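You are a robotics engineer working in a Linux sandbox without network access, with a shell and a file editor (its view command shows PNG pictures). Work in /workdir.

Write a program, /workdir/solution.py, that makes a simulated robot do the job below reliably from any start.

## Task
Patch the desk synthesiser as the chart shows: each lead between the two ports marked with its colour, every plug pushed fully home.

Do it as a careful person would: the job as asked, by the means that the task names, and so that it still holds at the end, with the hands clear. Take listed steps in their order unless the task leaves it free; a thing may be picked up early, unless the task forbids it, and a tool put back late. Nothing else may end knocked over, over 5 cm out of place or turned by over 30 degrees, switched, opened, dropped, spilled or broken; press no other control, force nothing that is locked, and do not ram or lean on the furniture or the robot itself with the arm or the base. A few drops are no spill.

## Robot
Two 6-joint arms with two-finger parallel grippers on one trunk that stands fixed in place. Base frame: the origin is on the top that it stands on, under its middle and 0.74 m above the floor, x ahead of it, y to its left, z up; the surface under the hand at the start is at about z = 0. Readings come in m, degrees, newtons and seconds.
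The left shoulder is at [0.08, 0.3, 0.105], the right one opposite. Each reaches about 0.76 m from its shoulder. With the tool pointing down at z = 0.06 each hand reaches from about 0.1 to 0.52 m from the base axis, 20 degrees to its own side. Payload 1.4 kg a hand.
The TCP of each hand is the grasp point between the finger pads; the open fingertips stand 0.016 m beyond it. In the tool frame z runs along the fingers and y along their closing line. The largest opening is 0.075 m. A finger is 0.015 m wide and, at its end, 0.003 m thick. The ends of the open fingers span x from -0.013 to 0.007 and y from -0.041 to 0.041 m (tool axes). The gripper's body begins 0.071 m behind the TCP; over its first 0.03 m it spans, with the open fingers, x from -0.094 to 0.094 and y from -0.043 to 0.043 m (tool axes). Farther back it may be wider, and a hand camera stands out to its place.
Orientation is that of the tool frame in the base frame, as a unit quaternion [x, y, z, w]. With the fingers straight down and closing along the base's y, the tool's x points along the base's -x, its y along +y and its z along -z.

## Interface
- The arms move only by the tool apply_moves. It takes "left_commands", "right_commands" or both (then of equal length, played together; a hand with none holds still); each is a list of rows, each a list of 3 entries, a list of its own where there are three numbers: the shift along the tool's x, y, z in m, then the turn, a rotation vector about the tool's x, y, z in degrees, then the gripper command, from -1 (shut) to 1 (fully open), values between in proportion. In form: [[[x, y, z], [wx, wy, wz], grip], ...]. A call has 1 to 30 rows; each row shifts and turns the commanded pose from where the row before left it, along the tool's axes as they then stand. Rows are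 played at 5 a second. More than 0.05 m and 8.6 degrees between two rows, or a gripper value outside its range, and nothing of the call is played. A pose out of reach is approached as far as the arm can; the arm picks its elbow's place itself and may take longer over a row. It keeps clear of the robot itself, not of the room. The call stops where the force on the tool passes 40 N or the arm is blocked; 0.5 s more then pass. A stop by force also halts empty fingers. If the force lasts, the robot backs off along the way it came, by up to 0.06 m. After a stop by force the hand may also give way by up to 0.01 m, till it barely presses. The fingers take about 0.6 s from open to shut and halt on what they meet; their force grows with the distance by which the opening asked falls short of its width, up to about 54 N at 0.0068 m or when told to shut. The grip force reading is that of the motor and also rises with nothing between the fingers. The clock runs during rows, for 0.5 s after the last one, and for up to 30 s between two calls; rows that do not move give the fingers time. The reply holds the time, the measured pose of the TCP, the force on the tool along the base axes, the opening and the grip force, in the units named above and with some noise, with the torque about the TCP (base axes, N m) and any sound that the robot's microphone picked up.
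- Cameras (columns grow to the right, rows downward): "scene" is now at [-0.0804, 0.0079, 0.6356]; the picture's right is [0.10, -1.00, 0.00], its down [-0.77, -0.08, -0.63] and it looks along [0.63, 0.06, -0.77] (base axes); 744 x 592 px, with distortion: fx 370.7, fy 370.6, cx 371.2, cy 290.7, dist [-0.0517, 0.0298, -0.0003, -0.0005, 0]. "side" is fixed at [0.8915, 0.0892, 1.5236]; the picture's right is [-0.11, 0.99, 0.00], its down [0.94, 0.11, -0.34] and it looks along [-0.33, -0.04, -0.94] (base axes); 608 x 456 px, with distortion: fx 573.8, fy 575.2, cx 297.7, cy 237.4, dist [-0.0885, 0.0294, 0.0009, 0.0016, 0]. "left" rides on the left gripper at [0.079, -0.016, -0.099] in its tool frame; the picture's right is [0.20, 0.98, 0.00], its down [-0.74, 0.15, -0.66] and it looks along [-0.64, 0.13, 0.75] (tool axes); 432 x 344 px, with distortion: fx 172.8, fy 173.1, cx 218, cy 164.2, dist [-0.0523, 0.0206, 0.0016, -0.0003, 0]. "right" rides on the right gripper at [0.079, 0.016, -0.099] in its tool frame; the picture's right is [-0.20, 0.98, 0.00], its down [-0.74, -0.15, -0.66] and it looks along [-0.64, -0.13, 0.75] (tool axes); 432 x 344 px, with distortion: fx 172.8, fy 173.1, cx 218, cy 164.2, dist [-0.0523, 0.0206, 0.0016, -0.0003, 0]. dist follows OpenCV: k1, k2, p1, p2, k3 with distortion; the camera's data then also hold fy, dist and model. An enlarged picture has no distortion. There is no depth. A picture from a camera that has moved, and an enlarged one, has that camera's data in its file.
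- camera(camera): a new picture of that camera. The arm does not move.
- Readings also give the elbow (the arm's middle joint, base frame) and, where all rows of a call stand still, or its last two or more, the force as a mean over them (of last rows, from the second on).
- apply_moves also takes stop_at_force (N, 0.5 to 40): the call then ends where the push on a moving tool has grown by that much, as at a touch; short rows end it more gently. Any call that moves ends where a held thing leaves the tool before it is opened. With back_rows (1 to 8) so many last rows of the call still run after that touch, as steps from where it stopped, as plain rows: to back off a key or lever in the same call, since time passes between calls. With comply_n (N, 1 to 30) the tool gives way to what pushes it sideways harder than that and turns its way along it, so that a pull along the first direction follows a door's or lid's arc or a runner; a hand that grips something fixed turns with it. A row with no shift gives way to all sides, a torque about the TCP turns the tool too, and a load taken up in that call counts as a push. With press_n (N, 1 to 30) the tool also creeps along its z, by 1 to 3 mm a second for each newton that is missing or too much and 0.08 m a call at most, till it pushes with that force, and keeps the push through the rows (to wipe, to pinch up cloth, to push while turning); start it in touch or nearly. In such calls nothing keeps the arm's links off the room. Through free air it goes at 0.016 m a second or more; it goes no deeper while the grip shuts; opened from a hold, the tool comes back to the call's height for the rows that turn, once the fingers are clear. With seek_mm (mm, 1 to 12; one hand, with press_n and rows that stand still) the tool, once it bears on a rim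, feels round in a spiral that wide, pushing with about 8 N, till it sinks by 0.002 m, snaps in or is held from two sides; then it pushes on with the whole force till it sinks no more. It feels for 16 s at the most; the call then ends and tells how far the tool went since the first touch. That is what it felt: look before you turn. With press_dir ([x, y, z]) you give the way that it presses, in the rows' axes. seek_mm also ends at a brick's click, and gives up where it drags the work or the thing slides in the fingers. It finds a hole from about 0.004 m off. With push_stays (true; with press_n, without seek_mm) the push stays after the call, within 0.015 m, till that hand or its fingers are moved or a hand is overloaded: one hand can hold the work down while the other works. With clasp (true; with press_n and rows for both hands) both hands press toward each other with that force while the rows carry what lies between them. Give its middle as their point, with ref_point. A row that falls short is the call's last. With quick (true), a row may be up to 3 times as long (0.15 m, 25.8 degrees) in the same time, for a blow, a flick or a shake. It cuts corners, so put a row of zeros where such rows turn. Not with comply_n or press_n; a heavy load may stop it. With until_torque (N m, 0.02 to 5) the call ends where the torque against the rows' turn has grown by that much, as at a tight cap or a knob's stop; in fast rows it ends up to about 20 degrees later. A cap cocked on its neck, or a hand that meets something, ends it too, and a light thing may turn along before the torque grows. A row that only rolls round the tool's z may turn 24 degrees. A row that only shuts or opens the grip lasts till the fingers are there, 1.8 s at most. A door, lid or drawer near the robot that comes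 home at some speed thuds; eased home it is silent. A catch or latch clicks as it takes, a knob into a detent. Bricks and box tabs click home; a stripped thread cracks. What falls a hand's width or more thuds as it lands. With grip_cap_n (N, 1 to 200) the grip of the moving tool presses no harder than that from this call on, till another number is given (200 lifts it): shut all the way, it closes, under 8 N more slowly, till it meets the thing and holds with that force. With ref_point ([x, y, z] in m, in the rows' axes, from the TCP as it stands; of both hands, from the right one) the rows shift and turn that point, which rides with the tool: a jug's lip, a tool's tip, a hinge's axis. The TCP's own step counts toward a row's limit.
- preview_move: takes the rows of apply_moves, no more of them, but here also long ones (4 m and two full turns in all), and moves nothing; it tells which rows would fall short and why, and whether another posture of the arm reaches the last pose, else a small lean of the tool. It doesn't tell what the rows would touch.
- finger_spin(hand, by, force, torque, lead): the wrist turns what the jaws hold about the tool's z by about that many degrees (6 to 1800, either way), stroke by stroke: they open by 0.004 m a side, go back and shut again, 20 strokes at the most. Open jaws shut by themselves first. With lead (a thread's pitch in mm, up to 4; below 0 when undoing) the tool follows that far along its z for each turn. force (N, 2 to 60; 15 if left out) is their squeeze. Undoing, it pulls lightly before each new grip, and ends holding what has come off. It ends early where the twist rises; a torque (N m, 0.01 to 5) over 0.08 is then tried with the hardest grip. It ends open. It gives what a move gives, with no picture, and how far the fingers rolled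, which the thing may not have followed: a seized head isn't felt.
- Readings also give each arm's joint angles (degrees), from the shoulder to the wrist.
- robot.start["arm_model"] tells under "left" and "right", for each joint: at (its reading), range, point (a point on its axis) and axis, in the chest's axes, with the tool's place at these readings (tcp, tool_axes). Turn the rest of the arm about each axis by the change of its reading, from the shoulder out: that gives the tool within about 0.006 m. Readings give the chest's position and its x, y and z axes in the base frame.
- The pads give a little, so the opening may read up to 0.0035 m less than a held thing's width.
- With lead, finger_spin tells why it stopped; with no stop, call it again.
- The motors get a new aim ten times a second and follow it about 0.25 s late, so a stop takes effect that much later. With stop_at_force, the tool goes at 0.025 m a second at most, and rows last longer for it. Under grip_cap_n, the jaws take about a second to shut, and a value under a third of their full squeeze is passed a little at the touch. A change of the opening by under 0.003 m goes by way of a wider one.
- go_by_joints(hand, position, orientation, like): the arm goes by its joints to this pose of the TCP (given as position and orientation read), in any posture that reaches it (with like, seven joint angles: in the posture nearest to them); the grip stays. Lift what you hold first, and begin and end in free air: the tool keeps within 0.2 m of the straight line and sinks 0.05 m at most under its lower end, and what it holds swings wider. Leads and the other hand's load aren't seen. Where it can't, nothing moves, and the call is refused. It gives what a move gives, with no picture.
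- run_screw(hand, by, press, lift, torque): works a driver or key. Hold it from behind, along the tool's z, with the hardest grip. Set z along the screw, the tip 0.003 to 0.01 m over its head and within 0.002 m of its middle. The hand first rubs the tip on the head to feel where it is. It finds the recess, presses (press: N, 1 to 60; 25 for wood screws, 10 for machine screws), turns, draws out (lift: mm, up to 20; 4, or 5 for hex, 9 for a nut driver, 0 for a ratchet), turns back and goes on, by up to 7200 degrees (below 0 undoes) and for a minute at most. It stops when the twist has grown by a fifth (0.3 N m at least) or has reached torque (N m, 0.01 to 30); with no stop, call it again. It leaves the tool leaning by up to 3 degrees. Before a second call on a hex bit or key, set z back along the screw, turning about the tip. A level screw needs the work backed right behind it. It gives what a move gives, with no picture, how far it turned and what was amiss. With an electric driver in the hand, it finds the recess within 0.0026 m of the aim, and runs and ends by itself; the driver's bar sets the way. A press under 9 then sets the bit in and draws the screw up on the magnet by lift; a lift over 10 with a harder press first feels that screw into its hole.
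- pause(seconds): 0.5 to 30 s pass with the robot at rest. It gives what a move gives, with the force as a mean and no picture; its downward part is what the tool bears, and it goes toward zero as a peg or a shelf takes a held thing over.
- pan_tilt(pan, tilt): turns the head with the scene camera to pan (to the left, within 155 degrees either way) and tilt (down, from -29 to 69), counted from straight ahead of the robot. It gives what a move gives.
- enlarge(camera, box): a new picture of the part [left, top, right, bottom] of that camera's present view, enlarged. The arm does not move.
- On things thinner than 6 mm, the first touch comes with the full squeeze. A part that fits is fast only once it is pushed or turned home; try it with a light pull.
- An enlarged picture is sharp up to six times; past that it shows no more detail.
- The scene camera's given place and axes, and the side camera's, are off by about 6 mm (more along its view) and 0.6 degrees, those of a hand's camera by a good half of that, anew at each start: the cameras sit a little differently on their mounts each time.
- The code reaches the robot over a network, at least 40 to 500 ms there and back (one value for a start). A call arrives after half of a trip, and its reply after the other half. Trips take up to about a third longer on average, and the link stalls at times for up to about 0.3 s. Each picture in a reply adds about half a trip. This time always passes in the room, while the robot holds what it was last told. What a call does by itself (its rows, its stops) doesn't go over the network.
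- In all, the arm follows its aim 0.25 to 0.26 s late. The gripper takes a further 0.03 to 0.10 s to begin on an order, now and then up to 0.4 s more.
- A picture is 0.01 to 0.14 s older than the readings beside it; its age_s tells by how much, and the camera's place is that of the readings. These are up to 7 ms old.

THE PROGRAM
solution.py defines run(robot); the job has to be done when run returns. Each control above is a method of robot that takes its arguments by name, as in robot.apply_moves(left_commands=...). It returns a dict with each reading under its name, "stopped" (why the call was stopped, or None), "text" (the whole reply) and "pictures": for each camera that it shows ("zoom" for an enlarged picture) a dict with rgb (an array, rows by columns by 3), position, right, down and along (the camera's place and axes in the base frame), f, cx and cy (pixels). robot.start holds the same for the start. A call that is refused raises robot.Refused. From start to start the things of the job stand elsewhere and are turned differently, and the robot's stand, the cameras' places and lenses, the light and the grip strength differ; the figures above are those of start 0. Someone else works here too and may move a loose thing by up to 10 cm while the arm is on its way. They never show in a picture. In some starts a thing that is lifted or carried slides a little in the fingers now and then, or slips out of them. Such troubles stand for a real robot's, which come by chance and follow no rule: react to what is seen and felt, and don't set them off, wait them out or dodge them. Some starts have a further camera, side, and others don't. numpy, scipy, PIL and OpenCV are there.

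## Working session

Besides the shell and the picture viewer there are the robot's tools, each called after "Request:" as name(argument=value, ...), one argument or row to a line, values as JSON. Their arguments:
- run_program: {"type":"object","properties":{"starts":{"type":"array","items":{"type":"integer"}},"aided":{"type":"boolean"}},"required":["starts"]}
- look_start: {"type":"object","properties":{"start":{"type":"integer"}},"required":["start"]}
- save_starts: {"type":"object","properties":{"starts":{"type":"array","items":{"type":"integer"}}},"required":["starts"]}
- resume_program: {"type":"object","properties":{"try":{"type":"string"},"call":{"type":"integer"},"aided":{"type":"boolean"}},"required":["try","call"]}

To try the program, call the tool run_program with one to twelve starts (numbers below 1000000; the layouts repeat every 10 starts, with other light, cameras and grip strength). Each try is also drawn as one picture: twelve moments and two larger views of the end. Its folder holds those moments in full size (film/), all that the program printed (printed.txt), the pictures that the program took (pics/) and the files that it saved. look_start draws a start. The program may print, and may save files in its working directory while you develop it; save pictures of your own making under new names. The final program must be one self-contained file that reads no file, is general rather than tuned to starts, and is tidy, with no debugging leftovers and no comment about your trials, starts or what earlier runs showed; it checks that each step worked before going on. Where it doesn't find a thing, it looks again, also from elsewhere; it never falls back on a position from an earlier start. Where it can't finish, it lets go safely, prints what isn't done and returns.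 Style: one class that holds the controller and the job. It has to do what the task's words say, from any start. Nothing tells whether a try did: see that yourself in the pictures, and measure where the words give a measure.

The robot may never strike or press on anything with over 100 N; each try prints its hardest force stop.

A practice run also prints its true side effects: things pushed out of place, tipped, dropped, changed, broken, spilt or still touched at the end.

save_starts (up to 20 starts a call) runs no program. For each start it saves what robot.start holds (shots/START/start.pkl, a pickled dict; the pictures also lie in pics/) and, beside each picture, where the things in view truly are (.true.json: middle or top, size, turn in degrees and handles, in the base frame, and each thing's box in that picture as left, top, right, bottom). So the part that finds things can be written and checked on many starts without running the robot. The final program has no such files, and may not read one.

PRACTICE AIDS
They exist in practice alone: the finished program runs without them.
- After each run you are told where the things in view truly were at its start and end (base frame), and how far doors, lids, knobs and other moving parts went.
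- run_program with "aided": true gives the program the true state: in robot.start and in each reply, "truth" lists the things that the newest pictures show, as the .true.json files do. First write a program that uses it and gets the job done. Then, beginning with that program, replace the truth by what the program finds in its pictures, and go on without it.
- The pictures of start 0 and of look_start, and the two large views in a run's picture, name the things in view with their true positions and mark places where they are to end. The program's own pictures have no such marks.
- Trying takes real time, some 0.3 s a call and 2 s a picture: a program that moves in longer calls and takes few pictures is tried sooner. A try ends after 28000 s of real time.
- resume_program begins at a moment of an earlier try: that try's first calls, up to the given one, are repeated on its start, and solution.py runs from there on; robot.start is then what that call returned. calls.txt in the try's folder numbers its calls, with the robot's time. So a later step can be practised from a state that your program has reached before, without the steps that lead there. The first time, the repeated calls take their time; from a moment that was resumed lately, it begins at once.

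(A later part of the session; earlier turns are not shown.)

View /workdir/tmp/o.png

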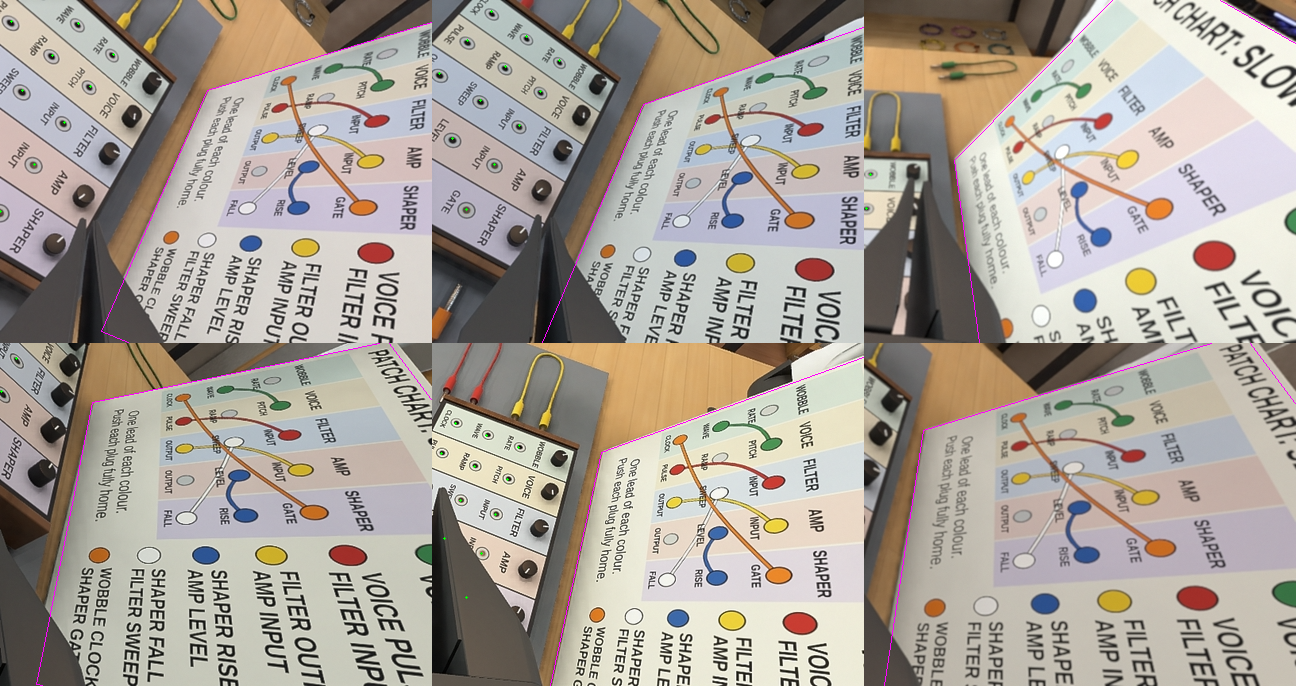

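```bash
cd /workdir && ls && wc -l src/* && cat src/a_head.py src/b_motion.py
```

```text
__pycache__
base.py
c1.py
c2.py
c3.py
c4.py
c5.py
cab.py
cal0.py
cal1.py
dev.py
e1.py
e2.py
e3.py
e4.py
e5.py
e6.py
e7.py
e8.py
e9.py
ed.py
f2.py
f3.py
f4.py
fake.py
film.py
geo0.py
geo1.py
lg.py
lg.sh
mk.sh
off.py
p1.py
part.sh
pics
plot.py
pv.py
runs
shots
show.py
sn.py
solution.py
src
src_v1
src_v2
start0
t1.py
t10.py
t2.py
t3.py
t4.py
t5.py
t6.py
t7.py
t8.py
t9.py
tmp
tools.py
vis.py
x1.py
x2.py
x3.py
x4.py
x5.py
x6.py
x7.py
  247 src/a_head.py
  176 src/b_motion.py
  222 src/c_vision.py
  210 src/d_plugs.py
   96 src/e_plan.py
  137 src/f_steps.py
  251 src/g_hand.py
  108 src/h_job.py
 1447 total
"""Patches the desk synthesiser as its chart shows.

The printed ports of the panel are the reference for all cameras and both arms.
A plug is taken at a slant, so that leaning the hand the other way stands it
upright; it is steered into its port by sight, pushed home and checked.
Lengths are in metres and angles in radians, unless they are marked with DEG.
"""
import contextlib
import itertools
from types import SimpleNamespace

import cv2
import numpy as np
from scipy.interpolate import interp1d
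from scipy.ndimage import maximum_filter
from scipy.optimize import least_squares, linear_sum_assignment
from scipy.spatial.distance import cdist
from scipy.spatial.transform import Rotation

DEG = np.pi / 180
X, Y, Z = np.eye(3)
HANDS = {"left": 1, "right": -1}

# Arm: link lengths, the tool seen from the wrist, joint ranges and stiffness (N m).
SHOULDER_OUT, UPPER_ARM, FOREARM, WRIST = 0.02, 0.2641, 0.2522, 0.0739
TOOL = np.array([0.044, 0, 0.1663])
JOINT_LOW = np.array([-120, -22, 8, -87, -87, -117]) * DEG
JOINT_HIGH = np.array([120, 100, 150, 87, 87, 117]) * DEG
STIFFNESS = np.array([80, 80, 80, 10, 10, 10])

# Synthesiser, in a frame at its middle port: five columns of three ports.
PANEL_Z, MAT_Z = 0.055, 0.009
PORTS = np.array([[0.048 * row, 0.058 * col, 0] for col in range(-2, 3) for row in range(-1, 2)])
KNOBS = PORTS[1::3] + [-0.104, 0, 0]

# Chart, in the plane of its sheet: a dot for each port, then the dots of the legend.
SHEET_AXES = np.array([[0.5, 0, 0.866], [0, 1, 0], [-0.866, 0, 0.5]])
SHEET_DOTS = np.array([[-0.2 + 0.0432 * row, -0.177 + 0.0522 * col, 0]
                       for col in range(5) for row in range(3)]
                      + [[-0.2525 + 0.042 * row, 0.075, 0] for row in range(6)])

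# Plug: its point is the shoulder between body and shaft, its axis runs to the tip.
SHAFT, SHAFT_RADIUS, BODY, BODY_RADIUS, TAIL = 0.03, 0.0031, 0.028, 0.007, 0.038
SPAN = 0.265  # how far apart the tails of a lead may be without straining it
DROP, TRAIL = 0.338, 0.07  # a plug hangs this far below and behind its mate, held level
ALOFT = 0.15  # a tip this high above the panel clears the loops of finished leads
PINCH = np.array([-0.001, 0, 0.0105])  # where the fingers hold the middle of a plug's body

# Angles between the fingers and a held plug, positive with its tip on the camera's side.
SLANTS = np.array([33, 40, 46, 50, 53, 56, 65, 75, 90, 105, 120, -60, -75, -90, -105, -120]) * DEG
STANDS = (SLANTS > 0) & (SLANTS < 60 * DEG)  # those at which it can be stood in a port
HEADINGS = np.arange(-180, 180, 5) * DEG

# Lead colours: hue and its spread in degrees, and the least saturation.
COLOURS = {"red": (3, 11, 0.42), "orange": (24, 10, 0.55), "yellow": (50, 13, 0.42),
           "green": (122, 35, 0.22), "blue": (219, 20, 0.33), "white": None}


class Setback(Exception):
    """A step did not work; the job looks again and may try it anew."""


def norm(v):
    return np.linalg.norm(v, axis=-1)


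def dot(a, b):
    return (a * b).sum(-1)


def unit(v):
    return v / np.maximum(norm(v), 1e-12)[..., None]


def ramp(x, low, high):
    return np.clip((x - low) / (high - low), 0, 1)


def turn(axis, angle):
    """Rotation matrices about one axis, for any array of angles."""
    cross = np.cross(np.eye(3), axis)
    angle = np.asarray(angle)[..., None, None]
    return np.eye(3) + np.sin(angle) * cross + (1 - np.cos(angle)) * (cross @ cross)


def pose(place, axes=np.eye(3)):
    place = np.asarray(place)
    frame = np.zeros(np.broadcast_shapes(place.shape[:-1], axes.shape[:-2]) + (4, 4))
    frame[..., :3, :3], frame[..., :3, 3], frame[..., 3, 3] = axes, place, 1
    return frame


def twist(motion):
    """The pose made of a shift and a rotation vector."""
    return pose(motion[:3], Rotation.from_rotvec(motion[3:]).as_matrix())


def aimed(heading, lean):
    """Tool axes with the fingers leaning from straight down toward a heading, the camera behind them."""
    return turn(Z, heading) @ turn(Y, np.pi - np.asarray(lean))


def shifted(frame, shift):
    return pose(frame[..., :3, 3] + shift, frame[..., :3, :3])


def out_of(frame, points):
    return points @ frame[:3, :3].T + frame[:3, 3]


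def into(frame, points):
    return (points - frame[:3, 3]) @ frame[:3, :3]


def grid(*ranges):
    return np.stack(np.meshgrid(*ranges, indexing="ij"), -1)


def box_distance(points, low, high):
    beyond = np.maximum(low - points, points - high)
    return norm(np.maximum(beyond, 0)) + np.minimum(beyond.max(-1), 0)


def line_distance(points, start, end):
    along = np.clip((points - start) @ (end - start) / dot(end - start, end - start), 0, 1)
    return norm(points - start - along[..., None] * (end - start))


def project(view, points):
    local = into(view.frame, points)
    return local[..., :2] / np.maximum(local[..., 2:], 1e-3) * view.f + view.centre


def sample(view, image, points):
    """The values of an image of this view at points in the room; zero outside it."""
    pixels = project(view, points).reshape(-1, 2).astype(np.float32)
    padded = np.pad(np.clip(pixels, -9, 9999), ((0, -len(pixels) % 256), (0, 0)))
    values = cv2.remap(image, padded.reshape(-1, 256, 2), None, cv2.INTER_LINEAR)
    return values.reshape(len(padded), -1)[:len(pixels)].reshape(points.shape[:-1] + image.shape[2:])


def in_picture(view, points):
    pixels = project(view, points)
    return ((pixels > 1) & (pixels < np.array(view.rgb.shape[1::-1]) - 2)).all(-1)


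class Patcher:
    """The controller of both arms and the patching job."""

    def __init__(self, robot):
        self.robot = robot
        self.reading = robot.start
        self.random = np.random.default_rng(0)
        self.lenses = dict(robot.start["pictures"])
        self.scene_fix = np.eye(4)
        self.synth = self.mat = None
        self.chart = pose([0.265, 0, 0], SHEET_AXES)  # kept clear of, widely, till it has been seen
        self.marks = []
        self.overview = []
        self.plugs = []
        self.wanted = {}
        self.arms = {}
        for hand, side in HANDS.items():
            base = np.array(robot.start["arm_model"][hand]["point"][0]) * [1, 1, 0]
            arm = SimpleNamespace(hand=hand, side=side, base=base + robot.start["chest position"],
                                  grip=1.0, held=None, errors=np.zeros(18), sightings=[])
            arm.command = self.read_pose(arm)
            arm.mount = np.linalg.inv(arm.command) @ self.camera_pose(self.lenses[hand])
            self.arms[hand] = arm

    # Kinematics

    @staticmethod
    def chain(arm, joints):
        """The tool's pose, and a point and the axis of each joint."""
        swing, shoulder, elbow, bend, wag, roll = np.moveaxis(joints, -1, 0)
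        plane = turn(Z, swing)
        points = [arm.base + 0 * plane[..., 0], arm.base + SHOULDER_OUT * plane[..., 0]]
        for length, pitch in zip((UPPER_ARM, FOREARM, WRIST), np.cumsum([shoulder, elbow, bend], 0)):
            link = plane @ turn(Y, pitch)
            points.append(points[-1] + length * link[..., 2])
        tool = link @ turn(X, -wag) @ turn(Z, roll)
        axes = [plane[..., 2]] + [plane[..., 1]] * 3 + [-link[..., 0], tool[..., 2]]
        return pose(points[-1] + tool @ TOOL, tool), np.stack(points + points[-1:], -2), np.stack(axes, -2)

    @staticmethod
    def solve(arm, tool):
        """The joint angles for tool poses; the elbow comes out straight beyond reach."""
        wrist = tool[..., :3, 3] - tool[..., :3, :3] @ TOOL - arm.base
        swing = np.arctan2(wrist[..., 1], wrist[..., 0])
        axes = turn(Z, -swing) @ tool[..., :3, :3]
        pitch = np.arctan2(axes[..., 0, 2], axes[..., 2, 2]) % (2 * np.pi)
        wag = np.arcsin(np.clip(axes[..., 1, 2], -1, 1))
        roll = np.arctan2(axes[..., 1, 0], axes[..., 1, 1])
        out = norm(wrist[..., :2]) - SHOULDER_OUT - WRIST * np.sin(pitch)
        up = wrist[..., 2] - WRIST * np.cos(pitch)
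        fold = (out ** 2 + up ** 2 - UPPER_ARM ** 2 - FOREARM ** 2) / (2 * UPPER_ARM * FOREARM)
        elbow = np.arccos(np.clip(fold, -1, 1))
        shoulder = np.arctan2(out, up) - np.arctan2(FOREARM * np.sin(elbow), UPPER_ARM + FOREARM * np.cos(elbow))
        return np.stack([swing, shoulder, elbow, pitch - shoulder - elbow, wag, roll], -1)

    def joint_errors(self, arm, joints, errors):
        """How far the joints truly are from their readings: offsets, and sag under the hand."""
        tool, points, axes = self.chain(arm, joints)
        weight = (tool @ [-0.035, 0, -0.1, 1])[..., None, :3]
        lever = dot(np.cross(weight - points, -Z), axes)
        return errors[:6] + lever * np.r_[0, errors[6:9], 0, 0]

    def true_pose(self, arm, joints, errors=None):
        errors = arm.errors if errors is None else errors
        return shifted(self.chain(arm, joints + self.joint_errors(arm, joints, errors))[0], errors[9:12])

    def joints_for(self, arm, tool):
        """The joint readings at which the tool truly has these poses."""
        joints = self.solve(arm, shifted(tool, -arm.errors[9:12]))
        return joints - self.joint_errors(arm, joints - arm.errors[:6], arm.errors)

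    def joints_near(self, arm, tool):
        """Joint readings within their ranges that put the tool at these places, leaning it if need be."""
        aim = tool
        for _ in range(4):
            joints = np.clip(self.joints_for(arm, aim), JOINT_LOW, JOINT_HIGH)
            aim = shifted(aim, (tool - self.true_pose(arm, joints))[..., :3, 3] * (joints[..., 2:3] > JOINT_LOW[2]))
        return joints

    def read_pose(self, arm):
        axes = Rotation.from_quat(self.reading[arm.hand + "_orientation"]).as_matrix()
        return pose(self.reading[arm.hand + "_position"], axes)

    def joints(self, arm):
        """The joints as read, less the play by which the first one trails its motor."""
        joints = self.solve(arm, self.read_pose(arm))
        joints[0] -= 0.16 * DEG * np.tanh((self.solve(arm, arm.command)[0] - joints[0]) / (0.1 * DEG))
        return joints

    def tool(self, arm):
        return self.true_pose(arm, self.joints(arm))

    def opening(self, arm):
        return self.reading[arm.hand + "_gripper_width"]

    def other(self, arm):
        return next(each for each in self.arms.values() if each is not arm)

    def holder(self, plug):
        return next((arm for arm in self.arms.values() if arm.held is plug), None)

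    # Motion

    def play(self, arm, path, step=0.042, swing=7.8 * DEG, eased=False):
        """Sends the arm along straight pieces between sets of joint angles; eased, nothing is set swinging."""
        def hops(joints):
            poses = np.r_[[arm.command], self.chain(arm, joints)[0]]
            changes = np.linalg.inv(poses[:-1]) @ poses[1:]
            return changes[:, :3, 3], Rotation.from_matrix(changes[:, :3, :3]).as_rotvec()

        corners = np.array([self.solve(arm, arm.command), *path])
        fine = interp1d(np.linspace(0, 1, len(corners)), corners, axis=0)(np.linspace(0, 1, 20 * len(path) + 1))
        shifts, turns = hops(fine[1:])
        need = np.cumsum(np.r_[0, np.maximum(norm(shifts) / step, norm(turns) / swing) + 1e-6])
        shares = np.linspace(0, 1, int(max(2 * need[-1], 24) if eased else need[-1]) + 2)[1:]
        shares -= eased * np.sin(2 * np.pi * shares) / (2 * np.pi)
        shifts, turns = hops(interp1d(need / need[-1], fine, axis=0)(np.clip(shares, 0, 1)))
        rows = [[shift, vector, arm.grip] for shift, vector in zip(shifts.tolist(), (turns / DEG).tolist())]
        arm.command = self.chain(arm, corners[-1])[0]
        for first in range(0, len(rows), 30):
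            self.send(arm, rows[first:first + 30])

    def send(self, arm, rows, **options):
        self.reading = self.robot.apply_moves(**{arm.hand + "_commands": rows}, **options)
        self.overview = []
        stopped = self.reading["stopped"]
        if stopped or "out of reach" in self.reading["text"]:
            arm.command = self.read_pose(arm)
            if not stopped:
                with contextlib.suppress(self.robot.Refused):
                    self.reading = self.robot.go_by_joints(hand=arm.hand, position=self.reading[arm.hand + "_position"],
                                                           orientation=self.reading[arm.hand + "_orientation"])
            raise Setback(f"the {arm.hand} arm fell short: {stopped or 'out of reach'}")

    def set_fingers(self, arm, opening):
        arm.grip = float(2 * opening / 0.075 - 1)
        self.send(arm, [[[0, 0, 0], [0, 0, 0], arm.grip]] * 2)

    def steer(self, arm, now, goal, give=1.0):
        """One step that moves the command by what the tool lacks, never far past where it is."""
        lack = Rotation.from_matrix(goal[:3, :3] @ now[:3, :3].T).as_rotvec()
        axes = Rotation.from_rotvec(lack).as_matrix() @ arm.command[:3, :3]
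        wish = self.solve(arm, pose(arm.command[:3, 3] + goal[:3, 3] - now[:3, 3], axes))
        there, lead = self.joints_for(arm, goal), give * np.array([1.2, 1.5, 1.8, 2.5, 2.5, 2]) * DEG
        self.play(arm, [np.clip(wish, there - lead, there + lead)], 0.008, 3 * DEG)

    def settle(self, arm, goal, tolerance, tries=6):
        for _ in range(tries):
            if norm(self.tool(arm)[:3, 3] - goal[:3, 3]) < tolerance:
                break
            self.steer(arm, self.tool(arm), goal)
        return norm(self.tool(arm)[:3, 3] - goal[:3, 3])

    def glide(self, arm, goal, step=0.012):
        """Moves the tool along a straight line."""
        start = self.tool(arm)
        change = Rotation.from_matrix(start[:3, :3].T @ goal[:3, :3]).as_rotvec()
        shares = np.linspace(0, 1, 4)[1:, None]
        poses = pose(start[:3, 3] + shares * (goal - start)[:3, 3],
                     start[:3, :3] @ Rotation.from_rotvec(shares * change).as_matrix())
        self.play(arm, self.joints_near(arm, poses), step, 6 * DEG)

    def travel(self, arm, goal):
        """Moves to a set of joint angles by a short way that keeps clear of things."""
        start = self.joints(arm)
        shares = (1 - np.cos(np.linspace(0, np.pi, 31))) / 2
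        bends = np.sin(np.pi * shares[:, None] * [1, 2, 3]) / [1, 1.5, 3]
        line = start + shares[:, None] * (goal - start)
        ends = self.clearance(arm, line[[0, -1]], self.opening(arm), arm.held)
        room = np.minimum(0.022 if arm.held else 0.035, np.minimum(ends[0] + 0.12 * shares, ends[1] + 0.12 * shares[::-1]) - 0.002)
        best, spread = np.zeros((1, 3, 6)), np.array([5, 7, 9, 12, 12, 12]) * DEG
        for _ in range(8):
            paths = np.clip(line + bends @ best, JOINT_LOW, JOINT_HIGH)
            tools = self.true_pose(arm, paths)
            lack = np.maximum(room - self.clearance(arm, paths, self.opening(arm), arm.held), 0)
            span = self.span(arm, tools)
            strain = np.maximum(span - max(SPAN, span[0, 0], span[0, -1]), 0)
            trouble = (lack * (1 + lack / 0.01) + 3 * self.brush(arm, paths) + strain).sum(1)
            length = (norm(np.diff(tools[..., :3, 3], axis=1)) + 0.05 * norm(np.diff(paths, axis=1))).sum(1)
            order = np.argsort(10 * trouble + length)
            if len(best) == 1 and trouble[0] < 0.003:
                break
            keep = best[order[:4]]
            best = np.r_[keep, keep[self.random.integers(len(keep), size=36)] + self.random.normal(size=(36, 3, 6)) * spread]
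            spread = spread * 0.72
        self.play(arm, paths[order[0], 1:], 0.022 if arm.held else 0.04)

    def reach(self, arm, goal, opening):
        """Brings an empty hand to a set of joint angles, with the other arm out of the way unless it holds a plug."""
        if not self.other(arm).held:
            self.rest(self.other(arm))
        arm.grip = float(2 * opening / 0.075 - 1)
        self.travel(arm, goal)

    def rest(self, arm):
        """Draws the arm back to its own side, out of the head camera's way."""
        joints = np.array([0, -12, 82, 70, 0, 0]) * DEG
        if abs(self.joints(arm) - joints).max() > 4 * DEG:
            self.travel(arm, joints)

    # Keeping clear

    @staticmethod
    def hand_balls(arm, opening, laden):
        """Balls (x, y, z, radius) that fill the fingers, the gripper, its camera and a held plug."""
        balls = [(0.085, -0.017 * arm.side, -0.106, 0.02), (-0.044, 0, -0.12, 0.034), (-0.044, 0, -0.166, 0.04)]
        balls += [(x, -0.2 * x * arm.side, -0.108, 0.008) for x in (0.01, 0.03, 0.05)]
        balls += [(x, y, -0.08, 0.021) for x in (-0.075, -0.044, -0.013) for y in (-0.026, 0.026)]
        for back in (0.002, 0.009, 0.02, 0.035, 0.055):
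            radius = 0.0015 + 0.14 * back
            for x in np.linspace(0.007 - radius, 1.5 * radius - 0.006 - 1.1 * back, 2 + int(back / 0.02)):
                balls += [(x, side * (opening / 2 + radius), 0.016 - back, radius) for side in (-1, 1)]
        if laden:
            balls += [(*arm.grasp.point + t * arm.grasp.axis, 0.005) for t in (0, 0.013, 0.026)]
        return np.array(balls)

    def clearance(self, arm, joints, opening, skip=None, working=False):
        """The least gap between the hand and other things; working fingers may come nearer to the ground."""
        tools, balls = self.true_pose(arm, joints), self.hand_balls(arm, opening, arm.held and not working)
        points = (balls[:, :3] @ np.swapaxes(tools[..., :3, :3], -1, -2) + tools[..., None, :3, 3]).astype("f4")
        local = into(self.synth, points)
        gaps = np.minimum(points[..., 2], box_distance(into(self.mat, points), [-0.18, -0.405, -1], [0.163, 0.405, -0.046]))
        gaps = np.minimum(gaps, box_distance(local, [-0.128, -0.15, -1], [0.08, 0.15, 0]))
        if working:
            gaps = gaps + 0.008 * ramp(balls[:, 2], -0.07, -0.01)
        else:
            other = self.other(arm)
            links = self.chain(other, self.joints(other))[1]
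            gaps = np.minimum(gaps, np.minimum(line_distance(points, *links[2:4]), line_distance(points, *links[3:5])) - 0.06)
            bulk = self.hand_balls(other, self.opening(other), other.held)
            apart = cdist(points.reshape(-1, 3), out_of(self.tool(other), bulk[:, :3])) - bulk[:, 3]
            gaps = np.minimum(gaps, apart.min(1).reshape(gaps.shape) - 0.01)
        mirrored = np.dstack([local[..., 0], abs(local[..., 1]), local[..., 2]]).reshape(local.shape)
        gaps = np.minimum(gaps, box_distance(mirrored, [-0.132, 0.15, -1], [0.084, 0.162, 0.004]))
        gaps = np.minimum(gaps, box_distance(mirrored, [-0.114, -1, -1], [-0.094, 0.126, 0.017]))
        gaps = np.minimum(gaps, self.chart_distance(points) - (0 if self.wanted else 0.035))
        gaps = np.minimum(gaps, norm(points[..., :2] - arm.base[:2]) - 0.12)
        for plug in self.plugs:
            if plug is not skip and plug.point is not None and not self.holder(plug):
                gaps = np.minimum(gaps, line_distance(points, plug.point + 0.023 * plug.axis,
                                                      plug.point - TAIL * plug.axis) - BODY_RADIUS)
        return (gaps - balls[:, 3]).min(-1)

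    def chart_distance(self, points):
        return box_distance(into(self.chart, points), [-0.305, -0.21, -0.004], [0, 0.21, 0])

    def brush(self, arm, joints):
        """How far the upper arm or the forearm would reach into the chart."""
        links = self.chain(arm, joints + arm.errors[:6])[1] + arm.errors[9:12]
        shares = np.linspace(0, 1, 14)[:, None]
        points = np.concatenate([links[..., i:i + 1, :] * (1 - shares) + links[..., i + 1:i + 2, :] * shares
                                 for i in (1, 2)], -2)
        radii = np.tile(0.028 + 0.06 * (shares[:, 0] - 0.45) ** 2, 2)
        return np.maximum(radii - self.chart_distance(points), 0).max(-1)

    def tangle(self, tools, skip):
        """How deep the hand would reach into the loops of the other leads that stand in the panel."""
        points = np.swapaxes(tools @ np.array([[0, 0, 0.01, 1], [-0.01, 0, -0.04, 1], [0, 0, -0.09, 1], [0.085, 0, -0.106, 1]]).T, -1, -2)
        depth = 0
        for plug in self.plugs[::2]:
            if None not in (plug.port, plug.mate.port) and plug.colour != skip.colour:
                aside = line_distance(points[..., :2], plug.point[:2], plug.mate.point[:2])
                depth = depth + np.maximum(np.minimum(0.06 - aside, 0.24 - points[..., 2]), 0).mean(-1)
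        return depth

    def span(self, arm, tools):
        """How far the held plug's tail would be from that of its mate, if that one is held or plugged in."""
        def tails(arm, tools):
            return (tools @ np.append(arm.grasp.point - (TAIL + 0.015) * arm.grasp.axis, 1))[..., :3]

        other = self.other(arm)
        if arm.held and other.held:
            return norm(tails(arm, tools) - tails(other, self.tool(other)))
        if arm.held and arm.held.mate.port is not None:
            return norm(tails(arm, tools) - arm.held.mate.point - (TAIL + 0.015) * Z)
        return np.zeros(tools.shape[:-2])
```

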